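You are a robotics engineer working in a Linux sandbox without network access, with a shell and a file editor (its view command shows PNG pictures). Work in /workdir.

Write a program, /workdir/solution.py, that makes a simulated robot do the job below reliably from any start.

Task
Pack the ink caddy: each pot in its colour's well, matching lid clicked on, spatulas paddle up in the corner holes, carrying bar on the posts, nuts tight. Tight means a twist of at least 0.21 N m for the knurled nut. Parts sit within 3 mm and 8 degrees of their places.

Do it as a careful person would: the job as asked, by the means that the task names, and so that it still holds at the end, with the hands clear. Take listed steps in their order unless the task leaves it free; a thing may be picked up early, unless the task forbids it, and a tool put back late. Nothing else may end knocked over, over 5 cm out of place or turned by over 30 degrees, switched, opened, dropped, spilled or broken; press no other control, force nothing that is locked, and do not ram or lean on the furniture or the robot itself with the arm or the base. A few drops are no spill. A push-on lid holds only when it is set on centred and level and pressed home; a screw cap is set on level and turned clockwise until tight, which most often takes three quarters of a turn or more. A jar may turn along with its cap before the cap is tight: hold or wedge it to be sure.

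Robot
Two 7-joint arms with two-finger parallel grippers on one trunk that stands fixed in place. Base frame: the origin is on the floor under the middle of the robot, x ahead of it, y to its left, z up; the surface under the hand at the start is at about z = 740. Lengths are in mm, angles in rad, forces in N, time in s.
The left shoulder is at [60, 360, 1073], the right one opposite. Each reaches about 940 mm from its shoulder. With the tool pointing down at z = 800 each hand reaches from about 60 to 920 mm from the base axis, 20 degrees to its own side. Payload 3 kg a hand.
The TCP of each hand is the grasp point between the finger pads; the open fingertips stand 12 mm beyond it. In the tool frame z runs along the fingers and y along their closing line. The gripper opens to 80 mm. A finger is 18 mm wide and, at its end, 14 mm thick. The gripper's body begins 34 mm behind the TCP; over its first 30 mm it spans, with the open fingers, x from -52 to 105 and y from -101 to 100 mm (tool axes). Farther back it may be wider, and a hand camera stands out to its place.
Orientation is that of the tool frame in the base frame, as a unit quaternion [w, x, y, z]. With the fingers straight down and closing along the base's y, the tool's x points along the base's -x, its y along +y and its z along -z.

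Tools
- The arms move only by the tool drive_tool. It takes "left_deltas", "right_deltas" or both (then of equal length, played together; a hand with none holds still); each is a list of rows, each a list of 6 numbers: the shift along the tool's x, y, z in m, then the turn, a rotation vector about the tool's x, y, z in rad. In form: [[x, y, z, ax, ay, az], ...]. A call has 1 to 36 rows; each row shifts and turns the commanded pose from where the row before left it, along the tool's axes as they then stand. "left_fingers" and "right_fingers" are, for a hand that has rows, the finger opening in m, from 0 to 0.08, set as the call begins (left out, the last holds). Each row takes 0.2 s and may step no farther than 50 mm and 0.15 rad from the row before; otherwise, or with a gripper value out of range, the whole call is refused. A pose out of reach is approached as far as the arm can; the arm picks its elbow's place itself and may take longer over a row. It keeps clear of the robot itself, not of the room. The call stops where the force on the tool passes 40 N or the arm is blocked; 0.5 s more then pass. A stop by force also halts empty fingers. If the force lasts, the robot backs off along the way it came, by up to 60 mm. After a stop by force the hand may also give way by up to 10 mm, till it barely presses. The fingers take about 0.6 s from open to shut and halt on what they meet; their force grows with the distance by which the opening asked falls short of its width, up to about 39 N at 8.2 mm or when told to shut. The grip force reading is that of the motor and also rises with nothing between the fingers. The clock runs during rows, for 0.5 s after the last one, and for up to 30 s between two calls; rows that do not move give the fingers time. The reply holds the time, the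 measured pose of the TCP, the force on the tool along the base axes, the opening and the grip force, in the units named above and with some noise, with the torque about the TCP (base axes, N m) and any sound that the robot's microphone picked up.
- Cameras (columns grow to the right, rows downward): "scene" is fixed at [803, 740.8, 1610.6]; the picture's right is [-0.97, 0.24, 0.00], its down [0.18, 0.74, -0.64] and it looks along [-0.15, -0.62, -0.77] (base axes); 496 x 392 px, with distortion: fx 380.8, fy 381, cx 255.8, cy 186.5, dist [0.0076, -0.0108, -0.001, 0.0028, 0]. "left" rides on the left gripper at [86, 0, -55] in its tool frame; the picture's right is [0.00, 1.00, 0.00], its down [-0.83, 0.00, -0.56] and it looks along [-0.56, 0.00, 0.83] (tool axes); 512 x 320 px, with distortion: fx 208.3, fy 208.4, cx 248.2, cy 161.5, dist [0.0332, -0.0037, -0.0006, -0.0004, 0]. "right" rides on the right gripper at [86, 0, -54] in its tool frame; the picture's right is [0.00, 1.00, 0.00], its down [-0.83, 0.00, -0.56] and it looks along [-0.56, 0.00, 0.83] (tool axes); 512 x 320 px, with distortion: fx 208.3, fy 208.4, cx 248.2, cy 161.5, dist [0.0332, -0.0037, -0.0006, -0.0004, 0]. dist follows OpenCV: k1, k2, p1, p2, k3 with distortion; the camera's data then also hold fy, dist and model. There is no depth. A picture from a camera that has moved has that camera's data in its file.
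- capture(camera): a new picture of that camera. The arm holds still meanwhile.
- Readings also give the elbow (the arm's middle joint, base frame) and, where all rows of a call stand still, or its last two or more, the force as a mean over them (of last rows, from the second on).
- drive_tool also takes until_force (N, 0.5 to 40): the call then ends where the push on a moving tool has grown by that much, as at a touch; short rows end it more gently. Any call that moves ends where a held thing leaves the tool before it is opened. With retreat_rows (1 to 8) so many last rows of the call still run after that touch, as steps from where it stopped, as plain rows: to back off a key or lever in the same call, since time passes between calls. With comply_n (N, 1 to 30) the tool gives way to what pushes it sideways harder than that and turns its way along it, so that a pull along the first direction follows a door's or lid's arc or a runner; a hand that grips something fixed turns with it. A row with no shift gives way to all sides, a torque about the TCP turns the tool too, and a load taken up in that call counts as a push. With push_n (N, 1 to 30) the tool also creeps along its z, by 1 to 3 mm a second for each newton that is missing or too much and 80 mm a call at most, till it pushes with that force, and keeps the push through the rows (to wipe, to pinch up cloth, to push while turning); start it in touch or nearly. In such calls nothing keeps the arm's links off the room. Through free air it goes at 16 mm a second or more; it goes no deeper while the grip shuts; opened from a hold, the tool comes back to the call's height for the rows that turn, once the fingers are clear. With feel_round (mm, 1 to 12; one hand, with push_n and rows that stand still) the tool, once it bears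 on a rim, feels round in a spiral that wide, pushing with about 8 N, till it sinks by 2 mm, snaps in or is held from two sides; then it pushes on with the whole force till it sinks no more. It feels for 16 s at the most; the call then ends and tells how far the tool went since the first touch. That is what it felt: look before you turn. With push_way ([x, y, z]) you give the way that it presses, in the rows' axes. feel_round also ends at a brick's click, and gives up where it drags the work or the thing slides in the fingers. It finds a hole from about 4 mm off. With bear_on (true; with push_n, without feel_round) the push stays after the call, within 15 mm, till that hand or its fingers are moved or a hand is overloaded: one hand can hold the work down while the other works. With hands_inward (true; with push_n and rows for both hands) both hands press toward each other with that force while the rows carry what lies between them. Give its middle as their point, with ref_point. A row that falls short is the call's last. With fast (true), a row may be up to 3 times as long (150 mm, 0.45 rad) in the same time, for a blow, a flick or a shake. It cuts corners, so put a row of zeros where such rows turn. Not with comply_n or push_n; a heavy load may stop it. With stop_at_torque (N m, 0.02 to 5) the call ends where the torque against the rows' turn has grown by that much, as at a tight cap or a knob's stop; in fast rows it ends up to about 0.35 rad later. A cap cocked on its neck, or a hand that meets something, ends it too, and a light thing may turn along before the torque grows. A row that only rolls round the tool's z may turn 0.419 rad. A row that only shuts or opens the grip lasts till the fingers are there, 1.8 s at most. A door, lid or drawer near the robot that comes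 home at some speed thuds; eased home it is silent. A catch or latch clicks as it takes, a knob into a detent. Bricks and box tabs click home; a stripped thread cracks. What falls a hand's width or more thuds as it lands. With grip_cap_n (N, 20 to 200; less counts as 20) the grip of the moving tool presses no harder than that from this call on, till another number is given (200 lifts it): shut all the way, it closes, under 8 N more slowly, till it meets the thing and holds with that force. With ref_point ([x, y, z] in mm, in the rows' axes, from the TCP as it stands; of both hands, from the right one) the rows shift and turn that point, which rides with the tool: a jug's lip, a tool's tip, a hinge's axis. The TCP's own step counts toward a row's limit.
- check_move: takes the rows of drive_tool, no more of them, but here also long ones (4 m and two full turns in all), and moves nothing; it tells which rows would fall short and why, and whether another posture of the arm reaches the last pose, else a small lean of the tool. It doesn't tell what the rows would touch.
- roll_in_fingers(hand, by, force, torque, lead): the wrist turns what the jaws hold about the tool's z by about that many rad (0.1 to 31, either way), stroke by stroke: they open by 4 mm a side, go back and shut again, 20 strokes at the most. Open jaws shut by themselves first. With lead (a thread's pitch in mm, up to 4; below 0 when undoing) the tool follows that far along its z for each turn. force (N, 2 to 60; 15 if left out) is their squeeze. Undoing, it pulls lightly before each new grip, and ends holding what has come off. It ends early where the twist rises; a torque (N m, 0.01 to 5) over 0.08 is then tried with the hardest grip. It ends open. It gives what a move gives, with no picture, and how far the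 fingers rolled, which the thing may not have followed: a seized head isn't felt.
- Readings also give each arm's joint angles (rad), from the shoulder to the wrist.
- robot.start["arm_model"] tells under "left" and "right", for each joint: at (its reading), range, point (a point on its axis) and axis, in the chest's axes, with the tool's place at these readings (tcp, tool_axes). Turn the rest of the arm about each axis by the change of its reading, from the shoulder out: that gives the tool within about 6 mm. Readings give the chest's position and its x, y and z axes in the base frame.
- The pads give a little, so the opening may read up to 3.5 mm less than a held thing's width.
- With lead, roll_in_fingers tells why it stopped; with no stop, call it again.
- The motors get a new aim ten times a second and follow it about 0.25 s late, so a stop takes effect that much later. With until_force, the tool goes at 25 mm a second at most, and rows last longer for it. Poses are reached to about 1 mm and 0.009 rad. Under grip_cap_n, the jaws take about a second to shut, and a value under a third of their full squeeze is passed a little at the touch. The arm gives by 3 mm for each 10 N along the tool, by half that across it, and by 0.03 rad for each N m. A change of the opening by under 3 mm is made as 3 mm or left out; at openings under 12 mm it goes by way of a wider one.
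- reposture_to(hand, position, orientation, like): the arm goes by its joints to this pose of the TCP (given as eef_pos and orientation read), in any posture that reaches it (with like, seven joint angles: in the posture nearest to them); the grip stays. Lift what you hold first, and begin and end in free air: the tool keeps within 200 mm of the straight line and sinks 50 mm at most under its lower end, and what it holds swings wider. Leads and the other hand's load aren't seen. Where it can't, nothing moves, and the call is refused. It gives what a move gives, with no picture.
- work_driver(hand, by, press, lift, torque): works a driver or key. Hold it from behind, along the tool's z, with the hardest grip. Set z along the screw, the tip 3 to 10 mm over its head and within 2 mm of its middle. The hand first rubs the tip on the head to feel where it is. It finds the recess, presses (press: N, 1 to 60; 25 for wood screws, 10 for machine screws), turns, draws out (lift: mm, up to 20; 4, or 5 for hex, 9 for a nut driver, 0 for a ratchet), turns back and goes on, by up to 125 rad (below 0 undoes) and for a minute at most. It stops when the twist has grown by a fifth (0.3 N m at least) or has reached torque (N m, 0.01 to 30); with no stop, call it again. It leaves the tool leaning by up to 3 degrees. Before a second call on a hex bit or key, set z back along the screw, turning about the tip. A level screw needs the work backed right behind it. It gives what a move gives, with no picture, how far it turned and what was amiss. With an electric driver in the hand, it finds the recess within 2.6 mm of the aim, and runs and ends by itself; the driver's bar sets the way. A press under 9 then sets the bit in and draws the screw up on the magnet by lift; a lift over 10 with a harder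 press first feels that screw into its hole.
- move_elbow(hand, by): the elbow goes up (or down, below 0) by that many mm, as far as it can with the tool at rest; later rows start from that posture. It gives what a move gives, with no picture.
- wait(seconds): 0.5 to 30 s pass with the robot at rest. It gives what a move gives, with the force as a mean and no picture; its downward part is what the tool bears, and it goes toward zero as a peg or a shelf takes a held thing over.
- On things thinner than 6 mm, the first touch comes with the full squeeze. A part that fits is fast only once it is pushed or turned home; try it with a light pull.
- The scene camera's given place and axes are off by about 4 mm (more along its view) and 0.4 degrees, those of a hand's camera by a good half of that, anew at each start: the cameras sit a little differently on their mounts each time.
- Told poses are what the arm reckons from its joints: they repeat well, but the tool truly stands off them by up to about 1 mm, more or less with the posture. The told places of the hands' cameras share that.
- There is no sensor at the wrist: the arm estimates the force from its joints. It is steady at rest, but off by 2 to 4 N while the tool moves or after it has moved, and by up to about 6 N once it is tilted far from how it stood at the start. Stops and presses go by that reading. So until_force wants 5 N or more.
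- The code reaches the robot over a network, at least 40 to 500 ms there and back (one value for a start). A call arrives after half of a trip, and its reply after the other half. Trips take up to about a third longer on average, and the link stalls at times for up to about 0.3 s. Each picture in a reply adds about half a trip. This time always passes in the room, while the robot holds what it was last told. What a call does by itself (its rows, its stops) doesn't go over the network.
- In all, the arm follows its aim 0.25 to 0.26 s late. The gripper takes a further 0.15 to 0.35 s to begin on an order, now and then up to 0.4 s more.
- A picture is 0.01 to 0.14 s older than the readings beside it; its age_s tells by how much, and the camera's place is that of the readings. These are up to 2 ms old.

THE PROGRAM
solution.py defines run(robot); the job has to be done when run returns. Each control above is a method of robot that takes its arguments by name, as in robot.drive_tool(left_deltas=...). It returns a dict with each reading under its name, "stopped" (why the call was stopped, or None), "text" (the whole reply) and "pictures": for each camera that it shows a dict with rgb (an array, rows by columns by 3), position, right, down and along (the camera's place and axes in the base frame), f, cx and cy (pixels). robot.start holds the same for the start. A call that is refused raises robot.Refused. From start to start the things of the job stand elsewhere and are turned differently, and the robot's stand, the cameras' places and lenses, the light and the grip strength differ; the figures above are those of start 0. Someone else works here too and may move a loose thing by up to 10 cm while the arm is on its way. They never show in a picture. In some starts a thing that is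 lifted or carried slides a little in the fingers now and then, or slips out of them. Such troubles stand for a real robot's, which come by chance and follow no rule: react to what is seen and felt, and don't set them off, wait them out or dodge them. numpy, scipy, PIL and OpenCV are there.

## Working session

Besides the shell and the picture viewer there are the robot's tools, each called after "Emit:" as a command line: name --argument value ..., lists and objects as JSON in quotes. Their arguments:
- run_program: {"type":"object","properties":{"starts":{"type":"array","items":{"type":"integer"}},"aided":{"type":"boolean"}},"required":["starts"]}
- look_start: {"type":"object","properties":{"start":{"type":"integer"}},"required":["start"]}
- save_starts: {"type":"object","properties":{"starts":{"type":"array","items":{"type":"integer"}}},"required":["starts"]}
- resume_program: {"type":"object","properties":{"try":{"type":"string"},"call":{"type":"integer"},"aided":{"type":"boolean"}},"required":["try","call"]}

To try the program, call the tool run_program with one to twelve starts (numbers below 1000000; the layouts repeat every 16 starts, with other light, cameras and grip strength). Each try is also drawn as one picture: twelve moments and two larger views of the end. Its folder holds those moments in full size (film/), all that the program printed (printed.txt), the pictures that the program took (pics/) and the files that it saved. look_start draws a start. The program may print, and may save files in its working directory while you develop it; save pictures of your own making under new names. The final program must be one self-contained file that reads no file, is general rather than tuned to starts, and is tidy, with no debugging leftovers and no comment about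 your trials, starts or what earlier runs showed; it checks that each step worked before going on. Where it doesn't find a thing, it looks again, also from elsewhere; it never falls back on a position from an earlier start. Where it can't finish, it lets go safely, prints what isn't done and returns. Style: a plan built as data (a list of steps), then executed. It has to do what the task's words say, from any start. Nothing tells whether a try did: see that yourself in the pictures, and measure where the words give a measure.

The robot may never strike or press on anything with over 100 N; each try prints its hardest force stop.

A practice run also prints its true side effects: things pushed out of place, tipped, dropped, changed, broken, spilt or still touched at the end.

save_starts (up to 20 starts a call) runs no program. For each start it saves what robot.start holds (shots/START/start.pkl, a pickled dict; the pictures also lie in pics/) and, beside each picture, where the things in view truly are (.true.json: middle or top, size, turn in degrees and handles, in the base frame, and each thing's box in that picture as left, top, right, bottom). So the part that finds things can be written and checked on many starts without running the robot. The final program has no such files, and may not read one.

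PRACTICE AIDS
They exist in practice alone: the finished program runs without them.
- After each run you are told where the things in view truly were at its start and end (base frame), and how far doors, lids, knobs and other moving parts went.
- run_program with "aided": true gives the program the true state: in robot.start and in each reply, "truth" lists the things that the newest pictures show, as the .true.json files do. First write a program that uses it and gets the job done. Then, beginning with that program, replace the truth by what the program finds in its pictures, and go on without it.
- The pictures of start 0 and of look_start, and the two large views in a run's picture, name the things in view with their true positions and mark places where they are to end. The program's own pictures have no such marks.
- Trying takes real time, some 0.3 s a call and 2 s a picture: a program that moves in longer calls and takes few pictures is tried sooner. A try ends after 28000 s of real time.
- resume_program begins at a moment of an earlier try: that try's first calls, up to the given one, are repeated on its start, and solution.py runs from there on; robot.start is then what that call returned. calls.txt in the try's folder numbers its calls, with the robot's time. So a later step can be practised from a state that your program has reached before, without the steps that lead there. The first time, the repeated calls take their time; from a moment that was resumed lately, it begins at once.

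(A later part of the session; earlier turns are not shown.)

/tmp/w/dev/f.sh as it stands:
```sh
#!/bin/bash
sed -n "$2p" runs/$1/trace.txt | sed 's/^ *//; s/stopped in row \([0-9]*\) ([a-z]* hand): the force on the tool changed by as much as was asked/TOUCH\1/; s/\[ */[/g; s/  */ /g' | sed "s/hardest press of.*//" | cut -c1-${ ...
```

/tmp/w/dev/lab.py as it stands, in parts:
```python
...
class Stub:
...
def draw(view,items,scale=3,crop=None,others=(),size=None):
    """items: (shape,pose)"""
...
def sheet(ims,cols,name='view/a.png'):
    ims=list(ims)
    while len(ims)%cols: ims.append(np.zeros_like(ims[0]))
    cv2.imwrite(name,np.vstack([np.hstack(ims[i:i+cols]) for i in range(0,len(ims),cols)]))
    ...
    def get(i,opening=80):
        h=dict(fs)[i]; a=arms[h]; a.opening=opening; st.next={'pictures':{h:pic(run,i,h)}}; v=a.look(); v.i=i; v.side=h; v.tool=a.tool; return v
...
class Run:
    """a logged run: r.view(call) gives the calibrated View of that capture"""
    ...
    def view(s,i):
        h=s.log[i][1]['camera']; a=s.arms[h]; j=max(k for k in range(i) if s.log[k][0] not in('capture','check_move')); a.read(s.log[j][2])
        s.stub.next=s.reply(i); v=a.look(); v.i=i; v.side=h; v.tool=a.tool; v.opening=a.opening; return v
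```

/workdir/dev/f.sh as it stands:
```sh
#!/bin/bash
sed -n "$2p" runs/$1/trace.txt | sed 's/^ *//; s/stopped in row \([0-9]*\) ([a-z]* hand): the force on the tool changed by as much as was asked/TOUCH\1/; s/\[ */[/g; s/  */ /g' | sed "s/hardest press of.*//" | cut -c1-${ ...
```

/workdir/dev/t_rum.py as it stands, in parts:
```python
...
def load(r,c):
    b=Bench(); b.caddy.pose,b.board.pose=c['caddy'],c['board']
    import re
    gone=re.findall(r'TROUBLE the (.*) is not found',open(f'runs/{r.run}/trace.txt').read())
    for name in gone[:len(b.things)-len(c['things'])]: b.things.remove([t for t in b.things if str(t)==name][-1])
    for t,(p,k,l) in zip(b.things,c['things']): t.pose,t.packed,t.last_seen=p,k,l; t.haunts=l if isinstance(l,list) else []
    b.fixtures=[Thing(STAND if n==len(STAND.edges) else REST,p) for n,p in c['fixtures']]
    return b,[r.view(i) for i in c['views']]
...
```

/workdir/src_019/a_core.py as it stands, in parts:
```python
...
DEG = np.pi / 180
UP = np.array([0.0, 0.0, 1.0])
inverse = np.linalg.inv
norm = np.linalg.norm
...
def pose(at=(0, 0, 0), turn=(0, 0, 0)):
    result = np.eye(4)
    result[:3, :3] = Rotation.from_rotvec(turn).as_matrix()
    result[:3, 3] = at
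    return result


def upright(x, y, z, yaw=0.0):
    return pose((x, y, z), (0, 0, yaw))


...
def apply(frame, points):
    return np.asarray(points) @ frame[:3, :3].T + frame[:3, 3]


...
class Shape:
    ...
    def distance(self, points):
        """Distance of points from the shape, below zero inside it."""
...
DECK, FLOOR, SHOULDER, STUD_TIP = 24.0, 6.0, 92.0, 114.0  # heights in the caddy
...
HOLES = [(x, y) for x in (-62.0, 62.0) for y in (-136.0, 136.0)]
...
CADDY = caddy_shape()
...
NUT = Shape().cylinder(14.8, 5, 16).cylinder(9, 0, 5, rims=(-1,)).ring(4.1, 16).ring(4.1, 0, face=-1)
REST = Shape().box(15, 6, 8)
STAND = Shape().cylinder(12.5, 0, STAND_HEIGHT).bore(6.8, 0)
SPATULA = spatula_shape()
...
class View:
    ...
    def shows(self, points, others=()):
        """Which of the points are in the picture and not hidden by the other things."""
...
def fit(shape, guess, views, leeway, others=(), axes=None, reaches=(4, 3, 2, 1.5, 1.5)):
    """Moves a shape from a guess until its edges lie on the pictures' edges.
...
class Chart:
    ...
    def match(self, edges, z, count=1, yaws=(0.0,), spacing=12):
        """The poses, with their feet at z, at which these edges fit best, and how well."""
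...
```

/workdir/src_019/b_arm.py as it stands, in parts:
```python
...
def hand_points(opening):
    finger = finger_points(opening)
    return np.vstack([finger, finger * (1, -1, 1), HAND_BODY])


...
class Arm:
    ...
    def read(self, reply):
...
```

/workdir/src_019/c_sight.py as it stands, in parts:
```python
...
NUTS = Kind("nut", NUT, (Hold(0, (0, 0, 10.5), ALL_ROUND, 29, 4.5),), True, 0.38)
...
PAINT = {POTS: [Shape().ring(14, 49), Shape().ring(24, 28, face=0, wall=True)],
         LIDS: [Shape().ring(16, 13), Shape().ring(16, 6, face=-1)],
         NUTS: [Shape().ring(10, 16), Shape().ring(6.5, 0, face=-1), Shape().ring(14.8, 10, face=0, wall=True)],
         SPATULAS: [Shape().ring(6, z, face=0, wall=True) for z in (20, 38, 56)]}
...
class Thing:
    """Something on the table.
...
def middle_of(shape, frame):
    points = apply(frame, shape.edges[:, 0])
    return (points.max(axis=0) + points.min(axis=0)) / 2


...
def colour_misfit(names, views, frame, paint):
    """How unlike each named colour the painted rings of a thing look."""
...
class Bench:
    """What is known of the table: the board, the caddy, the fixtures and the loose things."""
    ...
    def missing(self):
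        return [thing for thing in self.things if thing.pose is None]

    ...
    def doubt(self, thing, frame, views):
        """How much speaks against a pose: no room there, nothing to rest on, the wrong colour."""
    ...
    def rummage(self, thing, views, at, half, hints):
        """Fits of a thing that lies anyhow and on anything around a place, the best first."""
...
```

View /workdir/view/a.png

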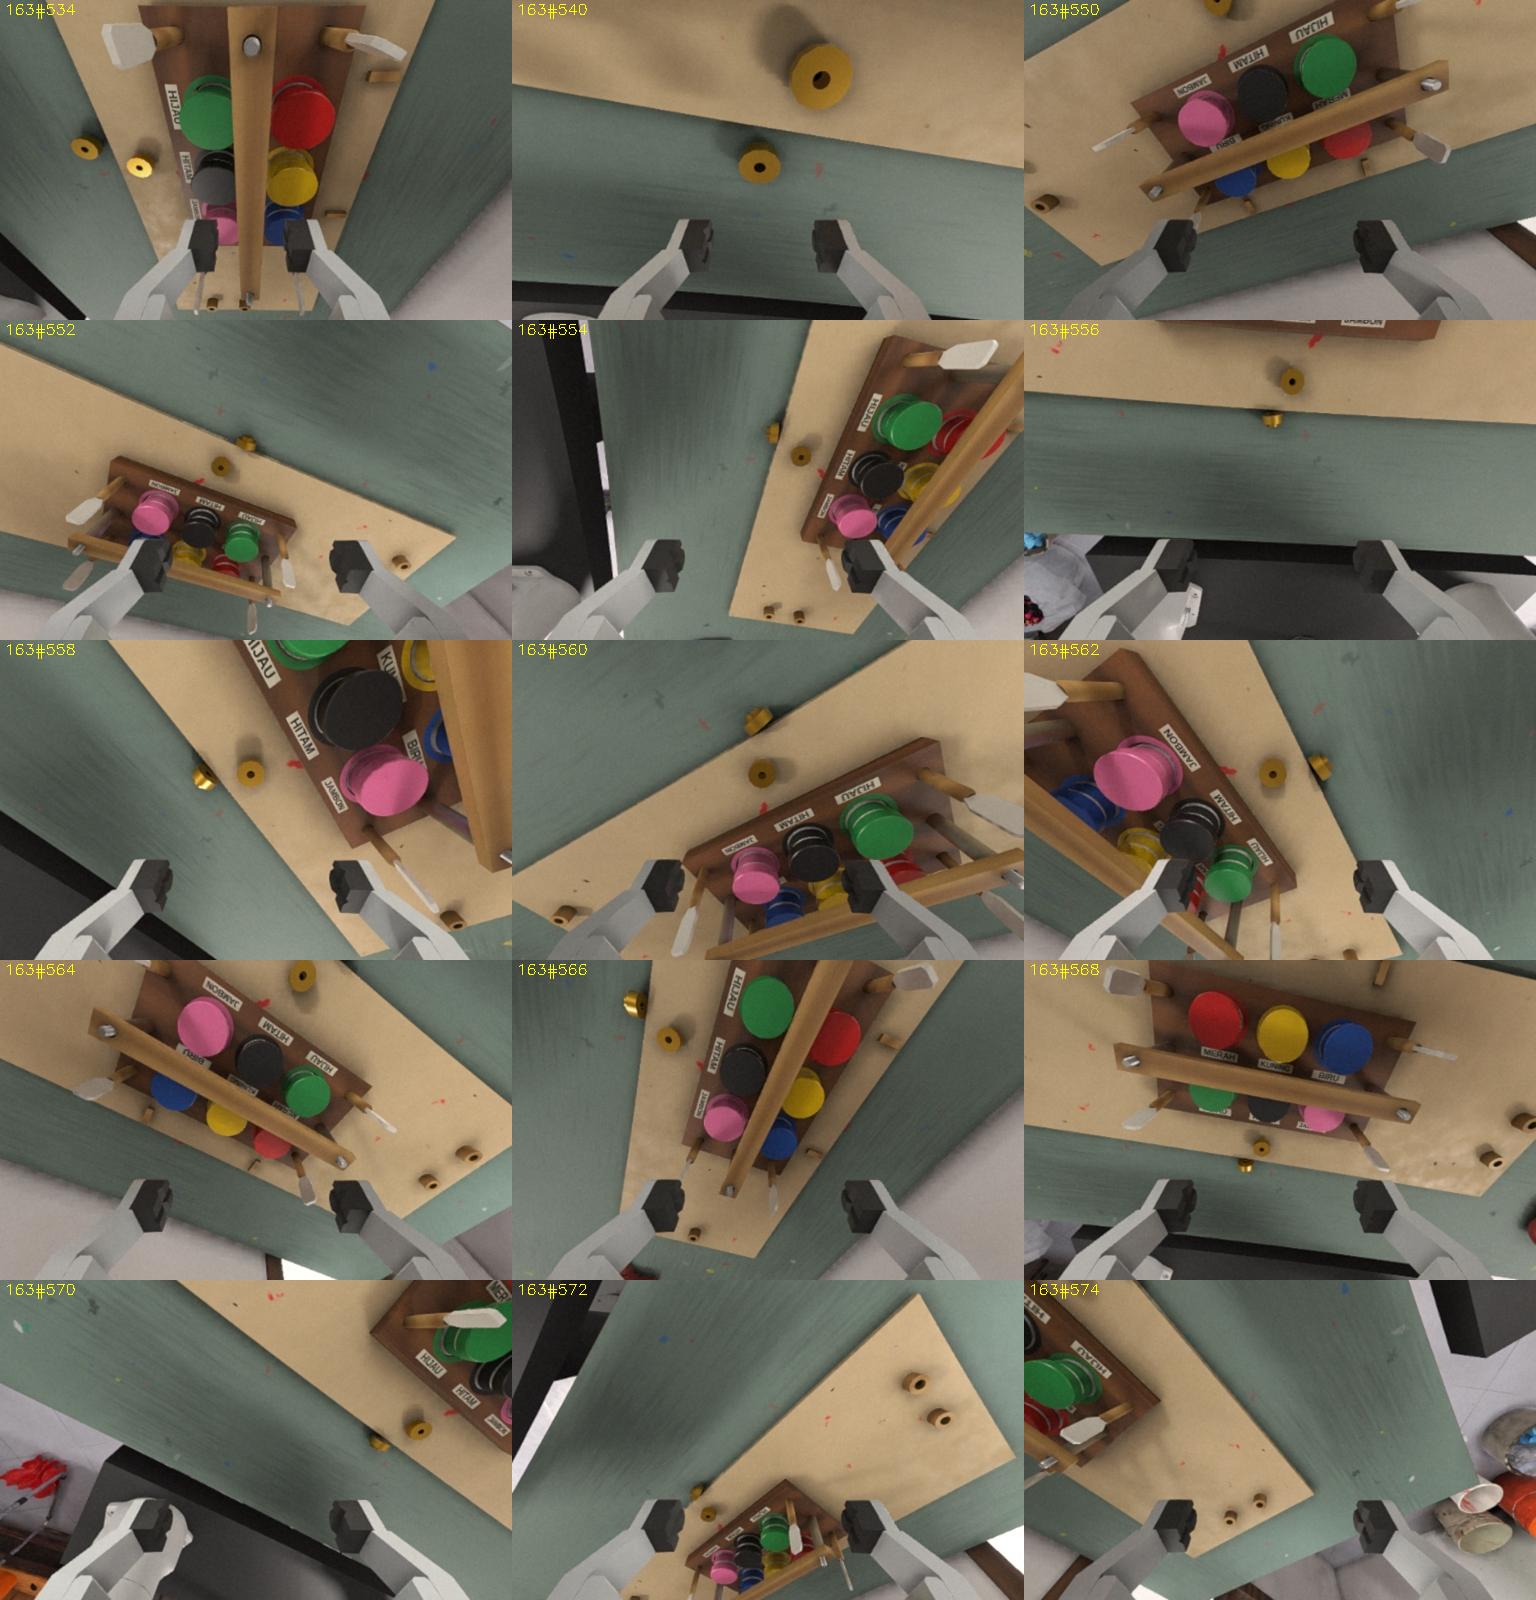

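```bash
cd /workdir && cat dev/t_rum.py; cat dev/t_rum2.py; sed -n 50,70p dev/lab.py; sed -n 345,375p src/a_core.py
```

```text
"""t_rum.py RUN[:calls]...: the general search on stored cases; draws the best fit"""
exec(open('dev/lab.py').read())
def P(f): return f"[{f[0,3]:.0f} {f[1,3]:.0f} {f[2,3]:.1f} t{tilt_of(f)/DEG:.0f}]"
def load(r,c):
    b=Bench(); b.caddy.pose,b.board.pose=c['caddy'],c['board']
    import re
    gone=re.findall(r'TROUBLE the (.*) is not found',open(f'runs/{r.run}/trace.txt').read())
    for name in gone[:len(b.things)-len(c['things'])]: b.things.remove([t for t in b.things if str(t)==name][-1])
    for t,(p,k,l) in zip(b.things,c['things']): t.pose,t.packed,t.last_seen=p,k,l; t.haunts=l if isinstance(l,list) else []
    b.fixtures=[Thing(STAND if n==len(STAND.edges) else REST,p) for n,p in c['fixtures']]
    return b,[r.view(i) for i in c['views']]
if __name__=='__main__' and sys.argv[0].endswith('t_rum.py'):
  ims=[]
  for a in sys.argv[1:]:
    run,*only=a.split(':'); r=Run(run)
    for c in pickle.load(open(f'runs/{run}/cases.pkl','rb')):
        if only and str(c['call']) not in only[0].split(','): continue
        b,views=load(r,c)
        for t in b.missing():
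            if t.last_seen is None or (only and len(only)>1 and only[1] not in str(t)): continue
            at=c["at"]; t0=time.time(); fits=b.rummage(t,views,at,130,t.haunts[-4:])
            m=middle_of(t.shape,fits[0].pose); rest=[f for f in fits if norm(middle_of(t.shape,f.pose)-m)>15]
            print(run[4:],c['call'],t,f"{time.time()-t0:.0f}s d{norm((m-at)[:2]):.0f}",P(fits[0].pose),' '.join(f"{f.support:.2f}" for f in fits[:3]),'| other',*[f"{f.support:.2f}" for f in rest[:2]])
            ims+=[draw(v,[(t.shape,fits[0].pose)],crop=(m,max(45,norm(np.ptp(t.shape.edges[:,0],axis=0))*.6)),size=170) for v in views[:3]]
  sheet(ims,9)
"""t_rum2.py RUN...: new search against what the traces recorded, for the cases near the thing's true place"""
exec(open('dev/t_rum.py').read().replace("__name__=='__main__'","False"))
import re
for run in sys.argv[1:]:
    r=Run(run); L=open(f'runs/{run}/trace.txt').read().split('\n'); cases={c['call']:c for c in pickle.load(open(f'runs/{run}/cases.pkl','rb'))}
    seen=0
    for i,l in enumerate(L):
        if l.startswith('  hunt ['): seen=0
        m=re.match(r'  rummage (.*) #(\d+) at .* mid \[(.*)\] t(\d+) (\S+)',l)
        if not m: continue
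        seen+=1
        if seen>1: continue
        name,call,mid,old=m[1],int(m[2]),np.array(m[3].split(),float),float(m[5])
        try: b,views=load(r,cases[call]); t=[t for t in b.missing() if str(t)==name][0]
        except Exception as e: continue
        t.haunts=t.haunts if isinstance(t.haunts,list) else []
        fits=b.rummage(t,views,cases[call]['at'],130,t.haunts[-4:]); mm=middle_of(t.shape,fits[0].pose)
        print(run[9:],call,name,f"old {old:.2f} t{m[4]} new {fits[0].support:.2f} t{tilt_of(fits[0].pose)/DEG:.0f} d{norm(mm-mid):.0f}", 'DIFF' if abs(old-fits[0].support)>0.05 or norm(mm-mid)>10 else '',flush=True)
def pic(run,i,cam):
    f=f'runs/{run}/pics/{i:03d}_{cam}'; d=json.load(open(f+'.json')); d['rgb']=cv2.imread(f+'.png')[...,::-1]; return d
def raw_views(run,s):
    """views from the pics folder alone, with mounts calibrated anew"""
    start=pickle.load(open(f'shots/{s%16}/start.pkl','rb')); st=Stub(start); arms={h:Arm(st,h) for h in('left','right')}
    fs=sorted((int(os.path.basename(f).split('_')[0]),f.split('_')[-1][:-4]) for f in glob.glob(f'runs/{run}/pics/*.png') if 'scene' not in f)
    fs=[f for f in fs if f[0]]
    def get(i,opening=80):
        h=dict(fs)[i]; a=arms[h]; a.opening=opening; st.next={'pictures':{h:pic(run,i,h)}}; v=a.look(); v.i=i; v.side=h; v.tool=a.tool; return v
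    cad={}
    for h,a in arms.items():
        a.mount,cad[h]=calibrate([get(i) for i,c in [f for f in fs if f[1]==h][:4]],true_caddy(s))
    return get,fs,cad
class Run:
    """a logged run: r.view(call) gives the calibrated View of that capture"""
    def __init__(s,run):
        s.run=run; s.log=pickle.load(open(f'runs/{run}/log.pkl','rb')); s.n=int(run.split('start')[1])
        fs=sorted((int(os.path.basename(f).split('_')[0]),f) for f in glob.glob(f'runs/{run}/pics/*.png'))
        caps=[i for i,l in enumerate(s.log) if l[0]=='capture']; s.files=dict(zip(caps,[f for k,f in fs if k]))
        for c,p in s.log[0][2]['pictures'].items(): p['rgb']=cv2.imread(f'runs/{run}/pics/000_{c}.png')[...,::-1]
        s.stub=Stub(s.log[0][2]); s.arms={h:Arm(s.stub,h) for h in('left','right')}; s.caddy={}
    for reach in reaches:
        rows, offsets, weights = [], [], []
        for view in views:
            points, tangents = view.outline(shape, frame, others)
            if len(points) < 6:
                continue
            normal, offset, clear = view.find_edges(points, tangents, reach)
            moved = view.pixels(points[:, None] + 0.1 * axes[:3, :3].T) - view.pixels(points)[:, None]
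            slope = np.einsum("ijk,ik->ij", moved, normal) / 0.1
            rows.append(np.hstack([slope, np.cross(apply(inverse(axes), points), slope)]) * leeway)
            offsets.append(offset)
            weights.append(clear)
        if not rows:
            return Fit(guess, 0.0, 0)
        rows, offsets, weights = np.vstack(rows), np.hstack(offsets), np.hstack(weights)
        step = np.zeros(6)
        for width in (0.7, 0.5, 0.35, 0.3):
            trust = weights / (1 + ((offsets - rows @ step) / (width * reach)) ** 2) ** 2
            step = np.linalg.solve(rows.T * trust @ rows + np.eye(6), rows.T * trust @ offsets - change)
        change += step
        frame = axes @ pose(*np.split(change * leeway, 2)) @ inverse(axes) @ guess
        agreement = weights * np.exp(-0.5 * ((offsets - rows @ step) / 0.7) ** 2)
    return Fit(frame, agreement.sum() / (len(agreement) + 4), len(agreement))


def lattice(*spans):
    """All shifts along x, y and z, each given as (how far, in what steps)."""
    ticks = [np.arange(-far, far + 0.01, step) for far, step in spans]
    return np.stack(np.meshgrid(*ticks), axis=-1).reshape(-1, 3)
```

```bash
cd /workdir && cat > /tmp/t2.py <<'E'
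exec(open('dev/t_rum.py').read().replace("__name__=='__main__'","False"))
run='019_start163'; r=Run(run); cs=pickle.load(open(f'runs/{run}/cases.pkl','rb')); c=[c for c in cs if c['call']==552][0]
b=Bench(); b.caddy.pose,b.board.pose=c['caddy'],c['board']
for t,(p,k,l) in zip(b.things,c['things']): t.pose,t.packed,t.haunts=p,k,l or []
b.fixtures=[Thing(STAND if n==len(STAND.edges) else REST,p) for n,p in c['fixtures']]
views=[r.view(i) for i in c['views']]; t=b.missing()[0]
print(b.board.pose[:3,3])
fits=b.rummage(t,views,np.array([465,120,760.]),24,[])
for f in fits[:6]: print(middle_of(NUT,f.pose),f.pose[:3,2],f"{f.support:.2f} doubt {b.doubt(t,f.pose,views):.2f}",f.count,colour_misfit([None],views,f.pose,PAINT[NUTS]))
close=[r.view(i) for i in (558,560,562)]
fits2=b.rummage(t,close,np.array([465,120,760.]),24,[])
for f in fits2[:6]: print(middle_of(NUT,f.pose),f.pose[:3,2],f"{f.support:.2f} doubt {b.doubt(t,f.pose,close):.2f}",f.count,colour_misfit([None],close,f.pose,PAINT[NUTS]))
m=middle_of(NUT,fits2[0].pose)
sheet([draw(v,[(NUT,f.pose)],crop=(m,30),size=240) for f in (fits[0],fits2[0]) for v in views+close],6)
fits=b.rummage(t,views,c['at'],130,t.haunts[-4:])
for f in fits[:32]: print(middle_of(NUT,f.pose).round(),f"{f.support:.2f}",end=' | ')
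E
python3 /tmp/t2.py
```

```text
[641.03 109.97 740.  ]
[464.11 125.26 753.17] [0.98 0.17 0.01] 0.45 doubt 0.00 239 [0.01]
[463.87 125.44 753.6 ] [0.99 0.14 0.01] 0.44 doubt 0.00 249 [0.02]
[468.04 132.36 757.44] [-0.96 -0.2  -0.18] 0.30 doubt 0.00 282 [0.17]
[467.9  124.92 759.68] [-0.98 -0.13 -0.14] 0.29 doubt 0.00 239 [0.09]
[467.95 126.27 753.47] [ 0.49 -0.54 -0.68] 0.28 doubt 0.00 306 [0.06]
[469.33 134.43 756.95] [ 0.93 -0.01  0.38] 0.27 doubt 0.03 222 [0.1]
[464.07 126.2  753.78] [0.99 0.15 0.  ] 0.55 doubt 0.00 200 [0.04]
[463.87 125.99 753.08] [ 0.98  0.17 -0.01] 0.53 doubt 0.00 208 [0.03]
[468.22 126.33 753.54] [-0.99 -0.15 -0.01] 0.42 doubt 0.00 239 [0.06]
[469.29 137.08 757.17] [0.98 0.05 0.2 ] 0.29 doubt 0.00 223 [0.18]
[483.72 133.17 762.05] [ 0.99 -0.    0.14] 0.25 doubt 0.02 233 [0.13]
[481.65 129.45 762.33] [0.92 0.38 0.03] 0.24 doubt 0.00 278 [0.13]
[512. 104. 764.] 0.41 | [468. 126. 755.] 0.37 | [469. 127. 754.] 0.28 | [561.  29. 790.] 0.27 | [466. 125. 760.] 0.26 | [565.  45. 792.] 0.24 | [466. 132. 766.] 0.23 | [565.  51. 792.] 0.23 | [469. 138. 751.] 0.21 | [510. 107. 771.] 0.21 | [553.  60. 766.] 0.20 | [562.  29. 783.] 0.20 | [466. 150. 759.] 0.19 | [556. 245. 766.] 0.19 | [548. 225. 764.] 0.18 | [559. 195. 768.] 0.17 | [522. 132. 763.] 0.17 | [549.  73. 772.] 0.16 | [514. 129. 771.] 0.15 | [558.  54. 783.] 0.15 | [509. 132. 765.] 0.13 | [466. 144. 750.] 0.13 | [548.  -7. 762.] 0.11 | [548.  39. 762.] 0.11 | [465. 125. 746.] -0.15 | [463. 125. 751.] -0.25 | [466. 156. 760.] -0.47 | [458. 103. 752.] -1.06 | [459.  95. 751.] -1.15 | [461. 108. 755.] -1.16 | [448. 123. 779.] -1.29 | [444. 120. 743.] -1.43 | 
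```

View /workdir/view/a.png

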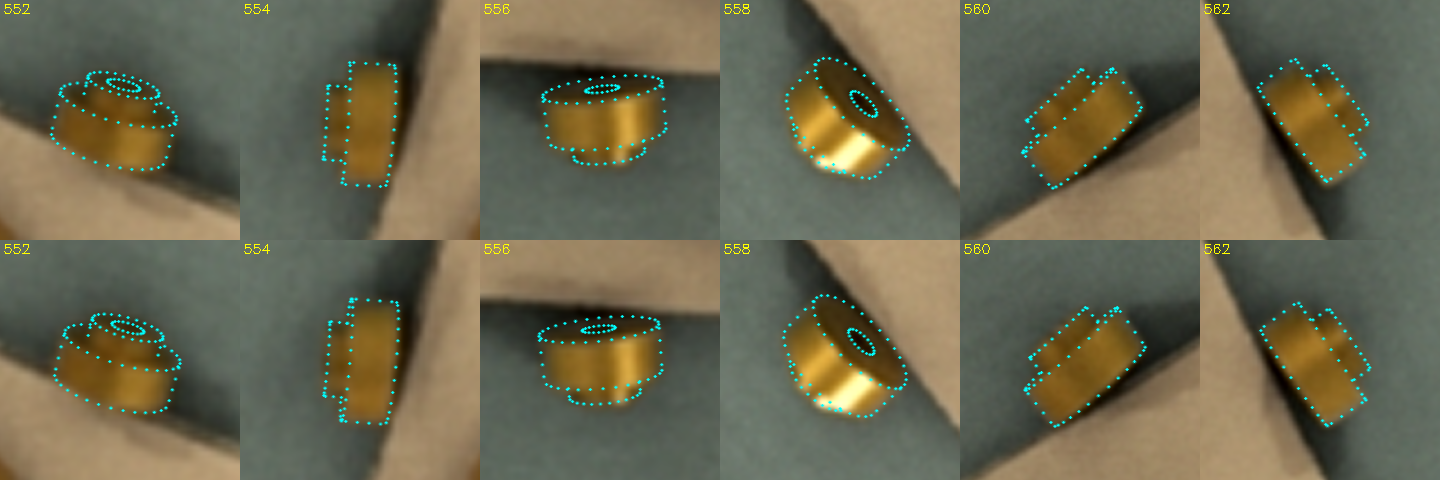

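```bash
cd /workdir && ls runs/015_start131; cat runs/015_start131/printed.txt; ls runs/015_start131/film; ls runs/015_start131/pics | tail -5; dev/f.sh 019_start166 823,940 170 | grep -v "^#.*capture"
```

```text
calls.txt
cases.pkl
film
film.png
log.pkl
pics
printed.txt
solution.py
trace.txt
The caddy is packed.
real 1617 cpu 55 troubles 7
00_0s.png
01_43s.png
02_99s.png
03_146s.png
04_210s.png
05_294s.png
06_414s.png
07_570s.png
08_786s.png
09_945s.png
10_1131s.png
11_1313s.png
509_left.png
516_left.json
516_left.png
540_left.json
540_left.png
== seat spatula [566.1 405.8 752.1 y-2.3 t0.0]
hunt []
hunted []
#477 t1015 l n18 [564.6 406.6 919.6 y-2.1 t0.3] F[-0.4, 0.6, 0.2] o39.4 fingers=0.039 
measure spatula [566.4 405.5 752.0 y0.3 t0.0] d[0.2 -0.3 -0. ] s0.69 n98
measure spatula [641.7 405.7 752.0 y1.7 t0.1] d[0.9 -0.3 -0.1] s0.72 n90
pick spatula left cost 1.3 (0, 0, 97) (0, 0, 0) [566.4 405.5 854.0 y0.3 t0.0]
#479 t1017 l n1 [565.7 405.3 904.5 y0.2 t0.1] F[-0.8, 1.9, -0.4] o27.3 fingers=0.027 
#480 t1020 l n15 [566.2 406.4 853.8 y0.2 t0.2] F[-1.2, 1.3, 0.6] o27.3 force=7 
#481 t1022 l n1 [566.2 406.3 853.9 y0.2 t0.2] F[-1.2, 1.1, 0.8] o18.0 n=60 fingers=0 
set_down [-62.0 136.0 6.0 y0.0 t0.0]
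#482 t1023 l n3 [566.5 406.1 886.0 y0.2 t0.2] F[0.1, 0.5, -0.8] o18.0 
#483 t1026 l n12 [589.2 147.6 891.1 y0.2 t0.2] F[-0.6, 0.6, 1.9] o18.0 
#484 t1027 l n1 [589.1 146.4 889.4 y-0.3 t0.2] F[-0.9, 2.3, 1.0] o18.0 force=12 
grip spatula d[0.4 -0.1 0.4] r[0.1 0.1 0. ] foot[0.3 -0.2 102.1] s 0.74 0.73 0.63 0.60 75
caddy True [652.5 11.0 752.1 y0.1 t0.0] s0.78 n224
#486 t1028 l n1 [590.3 148.1 889.3 y0.2 t0.2] F[-0.7, 2.5, 1.1] o18.0 
#487 t1032 l n14 [590.0 148.3 860.0 y0.2 t0.2] F[-1.0, 0.4, 0.2] o18.0 force=7 TOUCH13
inserted d[-0.3 0.9 0.3]
#488 t1033 l n1 [590.0 148.2 859.9 y0.2 t0.2] F[-0.9, 0.3, 0.2] o27.0 fingers=0.027 
#489 t1035 l n7 [589.9 148.1 924.5 y0.2 t0.2] F[-0.8, 0.2, 0.2] o27.0 
caddy True [652.5 11.3 752.1 y0.1 t0.0] s0.75 n356
measure spatula [589.7 148.0 758.1 y0.7 t0.0] d[-0.5 0.8 -0. ] s0.76 n98
confirmed
== seat spatula [641.7 405.7 752.0 y1.7 t0.1]
hunt []
hunted []
#491 t1038 l n7 [642.0 406.1 918.5 y1.4 t0.4] F[-1.6, 0.5, -0.2] o39.1 fingers=0.039 
measure spatula [641.5 405.9 751.9 y1.1 t0.0] d[-0.2 0.2 -0.1] s0.70 n98
pick spatula left cost 0.5 (0, 0, 97) (0, 0, 0) [641.5 405.9 853.9 y1.1 t0.0]
#493 t1039 l n1 [640.8 406.3 903.7 y1.4 t0.5] F[-1.2, 1.1, 1.6] o27.0 fingers=0.027 
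#494 t1043 l n15 [640.8 405.9 854.3 y1.0 t0.3] F[-0.4, 3.2, 1.6] o27.0 force=7 
#495 t1044 l n1 [640.7 405.9 854.2 y1.0 t0.3] F[-0.4, 3.2, 1.8] o18.0 n=60 fingers=0 
set_down [62.0 136.0 6.0 y0.0 t0.0]
#496 t1046 l n3 [640.9 406.0 885.3 y1.1 t0.3] F[-0.5, 0.7, 1.4] o18.0 
#497 t1047 l n3 [693.2 356.4 868.7 y0.6 t0.3] F[-0.3, 0.7, 0.8] o18.0 
#498 t1048 l n3 [740.7 304.0 868.6 y0.6 t0.1] F[-1.1, 1.5, 0.7] o22.0 fingers=0.022 
!! INDUCED DROP
!! TROUBLE the left arm was stopped: the held thing left the tool
recover
#499 t1049 l n1 [740.3 303.7 868.5 y0.6 t0.3] F[-0.2, -0.1, -1.0] o22.0 
!! LOST spatula [740.9 303.2 766.2 y0.6 t0.1]
#500 t1050 l n1 [740.3 303.7 868.5 y0.6 t0.3] F[-0.4, 0.0, -0.9] o27.0 fingers=0.027 
#501 t1051 l n3 [740.0 303.8 912.2 y0.6 t0.3] F[-1.0, -0.8, 0.3] o27.0 
#502 t1054 l n8 [651.7 11.4 975.7 y-30.6 t6.0] F[-1.3, 2.2, 0.8] o80.0 fingers=0.08 
caddy True [652.3 11.2 752.1 y0.1 t0.0] s0.75 n407
== seat spatula None
hunt ['spatula']
#504 t1057 l n12 [740.6 304.1 990.9 y50.3 t6.0] F[-2.1, -0.1, -1.3] o80.0 fingers=0.08 
#506 t1061 l n14 [740.7 303.3 990.8 y-49.9 t6.2] F[-2.7, 0.9, -1.5] o80.0 fingers=0.08 
#508 t1064 l n14 [740.5 304.1 992.5 y-149.8 t6.1] F[-2.5, 2.0, 2.7] o80.0 fingers=0.08 
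rummage spatula #505 at [740.9 303.2] mid [799.2 435.1 757.4] t88 0.46 0.38 0.37 | other 0.38
pin_down
#510 t1080 l n9 [775.4 433.0 911.2 y-88.4 t10.6] F[-2.8, 1.4, 1.4] o80.0 fingers=0.08 
#512 t1083 l n14 [775.8 432.9 911.4 y5.7 t2.3] F[-0.3, 0.8, 0.0] o80.0 fingers=0.08 
#514 t1087 l n13 [775.9 433.9 912.0 y95.1 t10.3] F[-0.3, 0.9, 2.0] o80.0 fingers=0.08 
closer spatula #511 at [799.2 435.1] mid [800.7 435.8 757.8] t90 0.64 0.64 0.39 | other 0.34
pinned spatula [743.6 445.7 757.9 y-90.4 t90.1] 0.64
hunted []
#516 t1100 l n15 [804.2 433.7 912.2 y-11.0 t1.9] F[-1.1, 0.0, 1.0] o37.8 fingers=0.038 
#517 t1104 l n10 [804.2 435.0 831.1 y-10.9 t1.9] F[-1.2, 1.7, 0.8] o37.8 force=12 
measure spatula [743.4 445.5 757.6 y-89.9 t89.8] d[-0.2 -0.1 -0.3] s0.57 n134
pick spatula left cost 17.9 (0, 0, 62) (0, -92, 0) [804.2 433.5 766.7 y-11.1 t2.2]
#519 t1105 l n1 [803.6 433.8 817.0 y-11.4 t2.3] F[-1.8, 1.4, -1.0] o25.7 fingers=0.026 
#520 t1109 l n16 [804.4 432.9 766.0 y-11.4 t2.4] F[-1.3, 0.2, 0.4] o25.7 force=7 
#521 t1110 l n1 [804.4 433.0 766.1 y-10.9 t2.5] F[-1.0, -0.2, -0.3] o10.5 n=60 fingers=0 
set_down [521.7 267.3 752.0 y0.0 t0.0]
#522 t1111 l n1 [804.3 433.1 784.6 y-10.9 t2.3] F[-1.1, -0.2, -0.7] o10.5 
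#523 t1115 l n14 [524.9 266.4 784.3 y-19.8 t2.3] F[-1.9, 1.1, 1.3] o10.5 
#524 t1115 l n1 [525.5 264.8 781.3 y-19.8 t2.4] F[-2.1, -0.1, 0.0] o10.5 force=12 
grip spatula d[-0. -0.3 0. ] r[0. 0. 0.5] foot[62.9 0.4 6. ] s 0.65 0.65 0.61 0.54 73
#526 t1116 l n1 [525.6 265.8 781.3 y-19.3 t2.6] F[-1.5, 0.9, 2.1] o10.5 
#527 t1118 l n8 [526.1 265.5 769.1 y-19.3 t2.6] F[-1.8, 1.5, 0.9] o10.5 force=7 TOUCH7
inserted d[0.7 0.2 -0.4]
#528 t1120 l n1 [526.1 265.5 769.0 y-19.3 t2.6] F[-1.5, 1.5, 0.8] o26.4 fingers=0.026 
#529 t1122 l n7 [526.1 265.8 834.4 y-19.2 t2.6] F[-2.8, 0.6, -0.9] o26.4 
measure spatula [465.9 286.1 757.3 y-96.3 t86.1] d[-1.3 0.2 -3.9] s0.61 n136
confirmed
hunt []
hunted []
#531 t1128 l n12 [524.1 266.5 912.2 y-19.4 t49.9] F[-4.5, 0.8, 0.3] o38.4 fingers=0.038 
#532 t1132 l n9 [523.6 265.2 833.0 y-20.1 t50.4] F[-3.0, 1.3, -0.4] o38.4 force=12 
measure spatula [467.2 286.1 760.3 y-96.0 t89.1] d[1.3 0. 3. ] s0.68 n109
pick spatula left cost 35.0 (0, 0, 62) (0, -36, 0) [525.7 265.3 768.9 y-19.5 t53.1]
#534 t1134 l n1 [525.6 265.9 818.1 y-19.3 t53.0] F[-3.9, 1.1, 0.9] o26.4 fingers=0.026 
#535 t1137 l n15 [525.9 265.6 768.4 y-19.3 t53.0] F[-1.6, 2.0, 1.3] o26.4 force=7 
#536 t1138 l n1 [525.9 265.6 768.5 y-19.3 t53.0] F[-2.2, 2.2, 1.3] o10.8 n=60 fingers=0 
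set_down [62.0 136.0 6.0 y0.0 t0.0]
#537 t1140 l n4 [526.3 265.3 847.7 y-19.5 t53.3] F[-2.9, 0.6, 0.5] o10.8 
#538 t1145 l n19 [716.0 155.9 852.5 y-103.2 t36.1] F[-2.1, 0.6, 2.0] o10.8 
#539 t1145 l n1 [716.4 155.4 848.0 y-103.6 t36.1] F[-2.1, 0.0, 2.3] o10.8 force=12 
grip spatula d[-0.1 -0.2 -0. ] r[0.1 -0.1 0.4] foot[29.6 0.1 55. ] s 0.63 0.65 0.62 0.66 62
caddy True [651.0 10.6 751.5 y0.1 t0.0] s0.66 n272
#541 t1147 l n1 [715.1 155.4 848.6 y-102.6 t36.3] F[-2.3, -0.1, 1.3] o10.8 
#542 t1150 l n14 [715.2 155.3 819.9 y-102.6 t36.3] F[-2.8, 0.7, 0.5] o10.8 force=7 TOUCH13
inserted d[0.2 -0.8 1. ]
#543 t1151 l n1 [715.2 155.3 819.8 y-102.6 t36.3] F[-2.9, 0.6, 0.3] o25.7 fingers=0.026 
#544 t1153 l n7 [715.3 155.6 884.1 y-102.6 t36.1] F[-1.6, 2.0, 0.1] o25.7 
caddy True [651.0 10.2 751.6 y0.1 t0.0] s0.70 n297
measure spatula [712.6 144.0 757.7 y179.2 t0.0] d[-0.1 -2.3 0.2] s0.72 n113
confirmed
```

```bash
cd /workdir && sed -n 70,80p dev/lab.py; cat > dev/t_lean.py <<'E'
"""t_lean.py RUN [all]: lean of the packed spatulas in the late pictures"""
exec(open('dev/lab.py').read())
import re
every=os.environ.get('ALL')
for run in sys.argv[1:]:
    r=Run(run); L=open(f'runs/{run}/trace.txt').read().split('\n'); out={}
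    last=0; yaw={}; cad=None
    for l in L:
        m=re.match(r'    #(\d+) capture',l)
        if m: last=int(m[1])
        m=re.match(r'  caddy True \[(\S+) (\S+) (\S+) y(\S+)',l)
        if m and (every or True):
            cad=upright(float(m[1]),float(m[2]),float(m[3]),float(m[4])*DEG)
            if yaw and (every or len(yaw)==4):
                v=r.view(last)
                for h,y in yaw.items():
                    g=cad@upright(*h,FLOOR); g=upright(*g[:3,3],y)
                    if norm(v.eye-g[:3,3])>330: continue
                    f=fit(SPATULA,g,[v],(.5,.5,.4,.04,.04,.3),[Thing(CADDY,cad)],pose(g[:3,3]+9*UP),(6,4,3,2,1.5,1.5))
                    if f.count>70 and f.support>.45: out.setdefault(h,[]).append((last,(apply(f.pose,(0,0,58))-apply(g,(0,0,58)))[:2].round(1).tolist(),round(f.support,2)))
        m=re.match(r'  measure spatula \[(\S+) (\S+) (\S+) y(\S+) t0',l)
        if m and cad is not None and 756<float(m[3])<760:
            for h in HOLES:
                if norm(apply(cad,(*h,0))[:2]-(float(m[1]),float(m[2])))<6: yaw[h]=float(m[4])*DEG
    if every:
        for h,o in out.items(): print(h,o)
    else: print(run,[f"{norm(np.median([x[1] for x in o[-5:]],axis=0)):.1f}/{len(o)}" for o in out.values()],flush=True)
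E
ALL=1 python3 dev/t_lean.py 019_start166; python3 dev/t_lean.py $(ls runs | grep ^015)
```

```text
        s.stub=Stub(s.log[0][2]); s.arms={h:Arm(s.stub,h) for h in('left','right')}; s.caddy={}
        for h,a in s.arms.items():
            try: a.mount,s.caddy[h]=calibrate([s.view(i) for i in caps if s.log[i][1]['camera']==h and i<40][:4],true_caddy(s.n))
            except Trouble: pass
    def reply(s,i):
        n,kw,r=s.log[i]
        if n=='capture': r['pictures'][kw['camera']]['rgb']=cv2.imread(s.files[i])[...,::-1]
        return r
    def view(s,i):
        h=s.log[i][1]['camera']; a=s.arms[h]; j=max(k for k in range(i) if s.log[k][0] not in('capture','check_move')); a.read(s.log[j][2])
        s.stub.next=s.reply(i); v=a.look(); v.i=i; v.side=h; v.tool=a.tool; v.opening=a.opening; return v
(-62.0, -136.0) [(471, [-1.1, -1.0], np.float64(0.66)), (476, [-1.5, -1.3], np.float64(0.74)), (503, [-0.3, -0.2], np.float64(0.67)), (651, [0.0, -0.2], np.float64(0.56))]
(62.0, 136.0) [(555, [0.3, -0.4], np.float64(0.65)), (560, [0.1, -0.3], np.float64(0.72)), (577, [0.3, -0.2], np.float64(0.7)), (599, [0.4, -0.3], np.float64(0.68)), (620, [-0.1, -0.3], np.float64(0.75))]
(62.0, -136.0) [(630, [-0.4, 0.0], np.float64(0.71)), (651, [-0.4, 0.4], np.float64(0.67))]
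015_start131 ['0.7/3', '0.3/5', '0.6/2', '0.7/1']
015_start132 ['0.9/4', '0.4/3', '0.4/2', '0.6/1']
015_start133 ['0.6/4', '0.6/3', '0.4/2', '0.1/1']
015_start134 ['0.6/4', '0.6/4', '0.7/2', '0.1/1']
015_start135 ['0.5/4', '0.1/4', '0.6/2', '0.3/1']
015_start136 ['0.4/4', '0.2/4', '0.9/2', '0.6/2']
015_start137 ['0.4/7', '0.6/7', '0.5/2', '1.5/1']
015_start138 ['0.4/4', '0.6/4', '0.5/2', '0.4/1']
015_start139 ['0.3/3', '0.4/4', '0.5/5', '0.8/1']
015_start140 ['0.1/4', '0.6/4', '0.3/2', '0.6/2']
015_start141 ['0.4/4', '0.5/4', '0.1/2', '0.4/1']
015_start142 ['0.6/4', '0.6/2', '0.3/2']
```

```bash
cd /workdir && cat > /tmp/t3.py <<'E'
exec(open('dev/lab.py').read())
r=Run('019_start166'); ims=[]
for i in sorted(r.files):
    if i>=490:
        v=r.view(i)
        if v.shows(np.array([[590,147,860.],[590,147,790.]])).all() and norm(v.eye-(590,147,830))<330: ims.append(draw(v,[(SPATULA,upright(590,147,758))],crop=(np.array([590,147,825.]),60),size=220))
sheet(ims[:21],7); print(len(ims))
E
python3 /tmp/t3.py
```

```text
12
```

View /workdir/view/a.png

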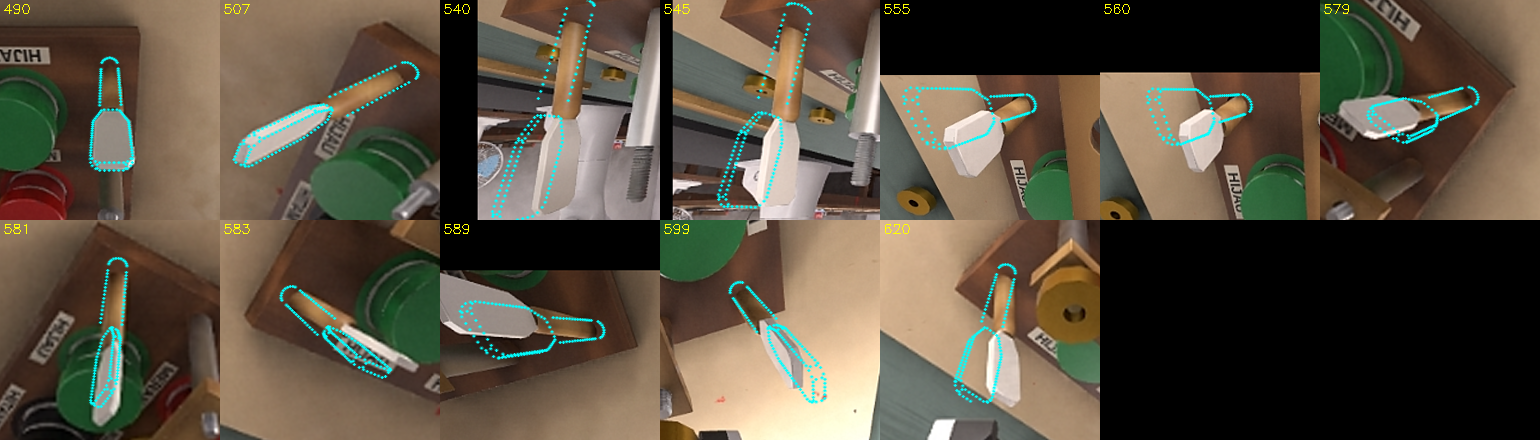

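```bash
cd /workdir && cat > /tmp/t4.py <<'E'
exec(open('dev/lab.py').read())
log=pickle.load(open('runs/019_start166/log.pkl','rb'))
def tool(i,h):
    r=log[i][2]; w,x,y,z=r[h+'_orientation']; return pose(r[h+'_eef_pos'],Rotation.from_quat([x,y,z,w]).as_rotvec())
top=np.array([590,147,870.]); H=hand_points(20)
for i in range(507,541):
    n,kw,r=log[i]
    if n!='drive_tool': continue
    j=max(k for k in range(i) if log[k][0]=='drive_tool'); T=tool(j,'left')
    for k,row in enumerate(kw['left_deltas']):
        T=T@pose(np.array(row[:3])*1000,row[3:]); p=apply(inverse(T),top); d=Thing(SPATULA,upright(590,147,758)).distance(apply(T,H)); 
        if d.min()<45 or norm(p[:2])<90 and p[2]<0: print(i,k,T[:3,3].round(),p.round(),round(d.min()),H[d.argmin()].round())
E
python3 /tmp/t4.py
```

```text
523 8 [648. 276. 803.] [  16. -140.  -66.] 30 [  17. -101.  -50.]
523 9 [625. 266. 833.] [  -3. -125.  -35.] 20 [  -3. -101.  -50.]
523 10 [600. 265. 833.] [ -28. -116.  -34.] 18 [ -17. -101.  -50.]
523 11 [575. 265. 833.] [ -52. -107.  -34.] 35 [ -17. -101.  -50.]
532 3 [524. 266. 878.] [-72. -90. -73.] 41 [ -55.  -55. -100.]
532 4 [524. 266. 868.] [-64. -90. -80.] 35 [ -55.  -55. -100.]
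532 5 [524. 266. 858.] [-57. -90. -86.] 28 [-24. -87. -80.]
532 6 [524. 266. 849.] [-49. -90. -92.] 24 [-24. -87. -80.]
532 7 [523. 266. 839.] [-42. -89. -99.] 21 [-24. -80. -80.]
532 8 [523. 266. 834.] [ -38.  -89. -102.] 21 [-24. -80. -80.]
534 0 [526. 265. 818.] [ -18.  -90. -111.] 17 [-24. -80. -80.]
535 0 [526. 266. 816.] [ -17.  -90. -113.] 17 [-24. -80. -80.]
535 1 [526. 266. 811.] [ -13.  -90. -115.] 17 [-24. -80. -80.]
535 2 [526. 266. 807.] [ -10.  -90. -118.] 18 [-24. -80. -80.]
535 3 [526. 266. 802.] [  -6.  -90. -121.] 17 [-24. -87. -80.]
535 4 [526. 265. 798.] [  -2.  -90. -123.] 16 [-24. -87. -80.]
535 5 [526. 265. 796.] [  -1.  -90. -124.] 16 [-24. -87. -80.]
535 6 [526. 265. 796.] [  -1.  -90. -124.] 16 [-24. -87. -80.]
535 7 [526. 265. 794.] [   1.  -90. -126.] 16 [-24. -87. -80.]
535 8 [526. 265. 790.] [   4.  -90. -128.] 16 [-24. -87. -80.]
535 9 [526. 265. 786.] [   7.  -90. -130.] 16 [-24. -87. -80.]
535 10 [526. 265. 782.] [  11.  -90. -133.] 16 [-24. -87. -80.]
535 11 [526. 265. 778.] [  14.  -90. -135.] 16 [-24. -87. -80.]
535 12 [526. 265. 774.] [  17.  -90. -138.] 16 [-24. -87. -80.]
535 13 [526. 265. 770.] [  20.  -90. -140.] 16 [-24. -87. -80.]
535 14 [526. 265. 768.] [  22.  -90. -141.] 16 [-24. -87. -80.]
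536 0 [526. 266. 768.] [  21.  -90. -141.] 16 [-24. -87. -80.]
537 0 [526. 266. 782.] [  11.  -90. -133.] 16 [-24. -87. -80.]
537 1 [526. 266. 808.] [ -10.  -90. -117.] 17 [-24. -80. -80.]
537 2 [526. 266. 834.] [ -31.  -90. -101.] 17 [-24. -80. -80.]
537 3 [526. 266. 848.] [-42. -90. -93.] 18 [-24. -80. -80.]
538 0 [541. 264. 848.] [-46. -93. -77.] 17 [-24. -87. -80.]
538 1 [557. 264. 848.] [-49. -96. -61.] 27 [-24. -94. -80.]
538 2 [572. 264. 836.] [ -45. -102.  -54.] 22 [-17. -94. -50.]
538 3 [588. 264. 824.] [ -41. -109.  -49.] 18 [ -17. -101.  -50.]
538 4 [603. 264. 802.] [ -33. -122.  -52.] 17 [ -17. -101.  -50.]
538 5 [619. 264. 806.] [ -40. -126.  -36.] 28 [ -17. -101.  -50.]
538 6 [634. 264. 809.] [ -46. -129.  -22.] 41 [ -17. -101.  -50.]
```

```bash
cd /workdir && for s in 155 158 159 160 162 164 165 166; do echo "== $s"; grep -n '^!!' runs/019_start$s/trace.txt | grep -v "INDUCED\|held thing left" | cut -c1-90 | awk '{printf "%s | ", $0} END{print ""}' | sed 's/!! //g; s/ \[[^]]*\]//g'; done
```

```text
== 155
76:LOST carrying bar | 155:LOST blue pot | 283:LOST pink pot | 356:LOST yellow pot | 428:LOST black pot | 653:LOST yellow lid | 740:LOST pink lid | 932:LOST spatula | 963:LOST spatula | 964:DRAGGED True | 1103:LOST nut | 1209:LOST nut | 
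== 158
160:LOST yellow pot | 272:TROUBLE the yellow pot does not go into its place | 341:LOST black pot | 505:LOST red lid | 587:LOST black lid | 700:LOST pink lid | 812:LOST spatula | 941:LOST spatula | 1020:LOST spatula | 1137:LOST spatula | 1207:LOST carrying bar | 1244:LOST carrying bar | 1245:DRAGGED True | 1273:LOST carrying bar | 1274:DRAGGED True | 1302:LOST carrying bar | 1303:DRAGGED True | 1368:LOST nut | 
== 159
105:LOST blue pot | 323:LOST green lid | 502:LOST pink lid | 638:LOST spatula | 736:LOST spatula | 
== 160
130:LOST pink pot | 259:LOST red pot | 435:LOST black lid | 580:LOST blue lid | 687:LOST spatula | 758:LOST spatula | 904:LOST nut | 991:LOST nut | 
== 162
135:LOST pink pot | 237:LOST black pot | 390:TROUBLE the hand met something above the red lid | 405:LOST red lid | 579:LOST blue lid | 681:LOST spatula | 
== 164
89:LOST blue pot | 370:LOST black lid | 548:TROUBLE the spatula has shifted too far in the fingers | 557:LOST spatula | 
== 165
76:LOST carrying bar | 174:LOST blue pot | 175:TROUBLE the fingers missed the blue pot | 256:LOST black pot | 328:LOST yellow pot | 453:LOST red lid | 533:LOST green lid | 646:LOST black lid | 754:LOST pink lid | 856:LOST spatula | 897:LOST spatula | 1031:LOST spatula | 1154:LOST nut | 1351:LOST nut | 
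== 166
77:LOST carrying bar | 185:LOST blue pot | 286:LOST yellow pot | 320:TROUBLE the hand met something above the yellow pot | 335:LOST yellow pot | 457:LOST red lid | 723:LOST spatula | 754:LOST spatula | 755:DRAGGED True | 868:LOST spatula | 991:LOST nut | 
```

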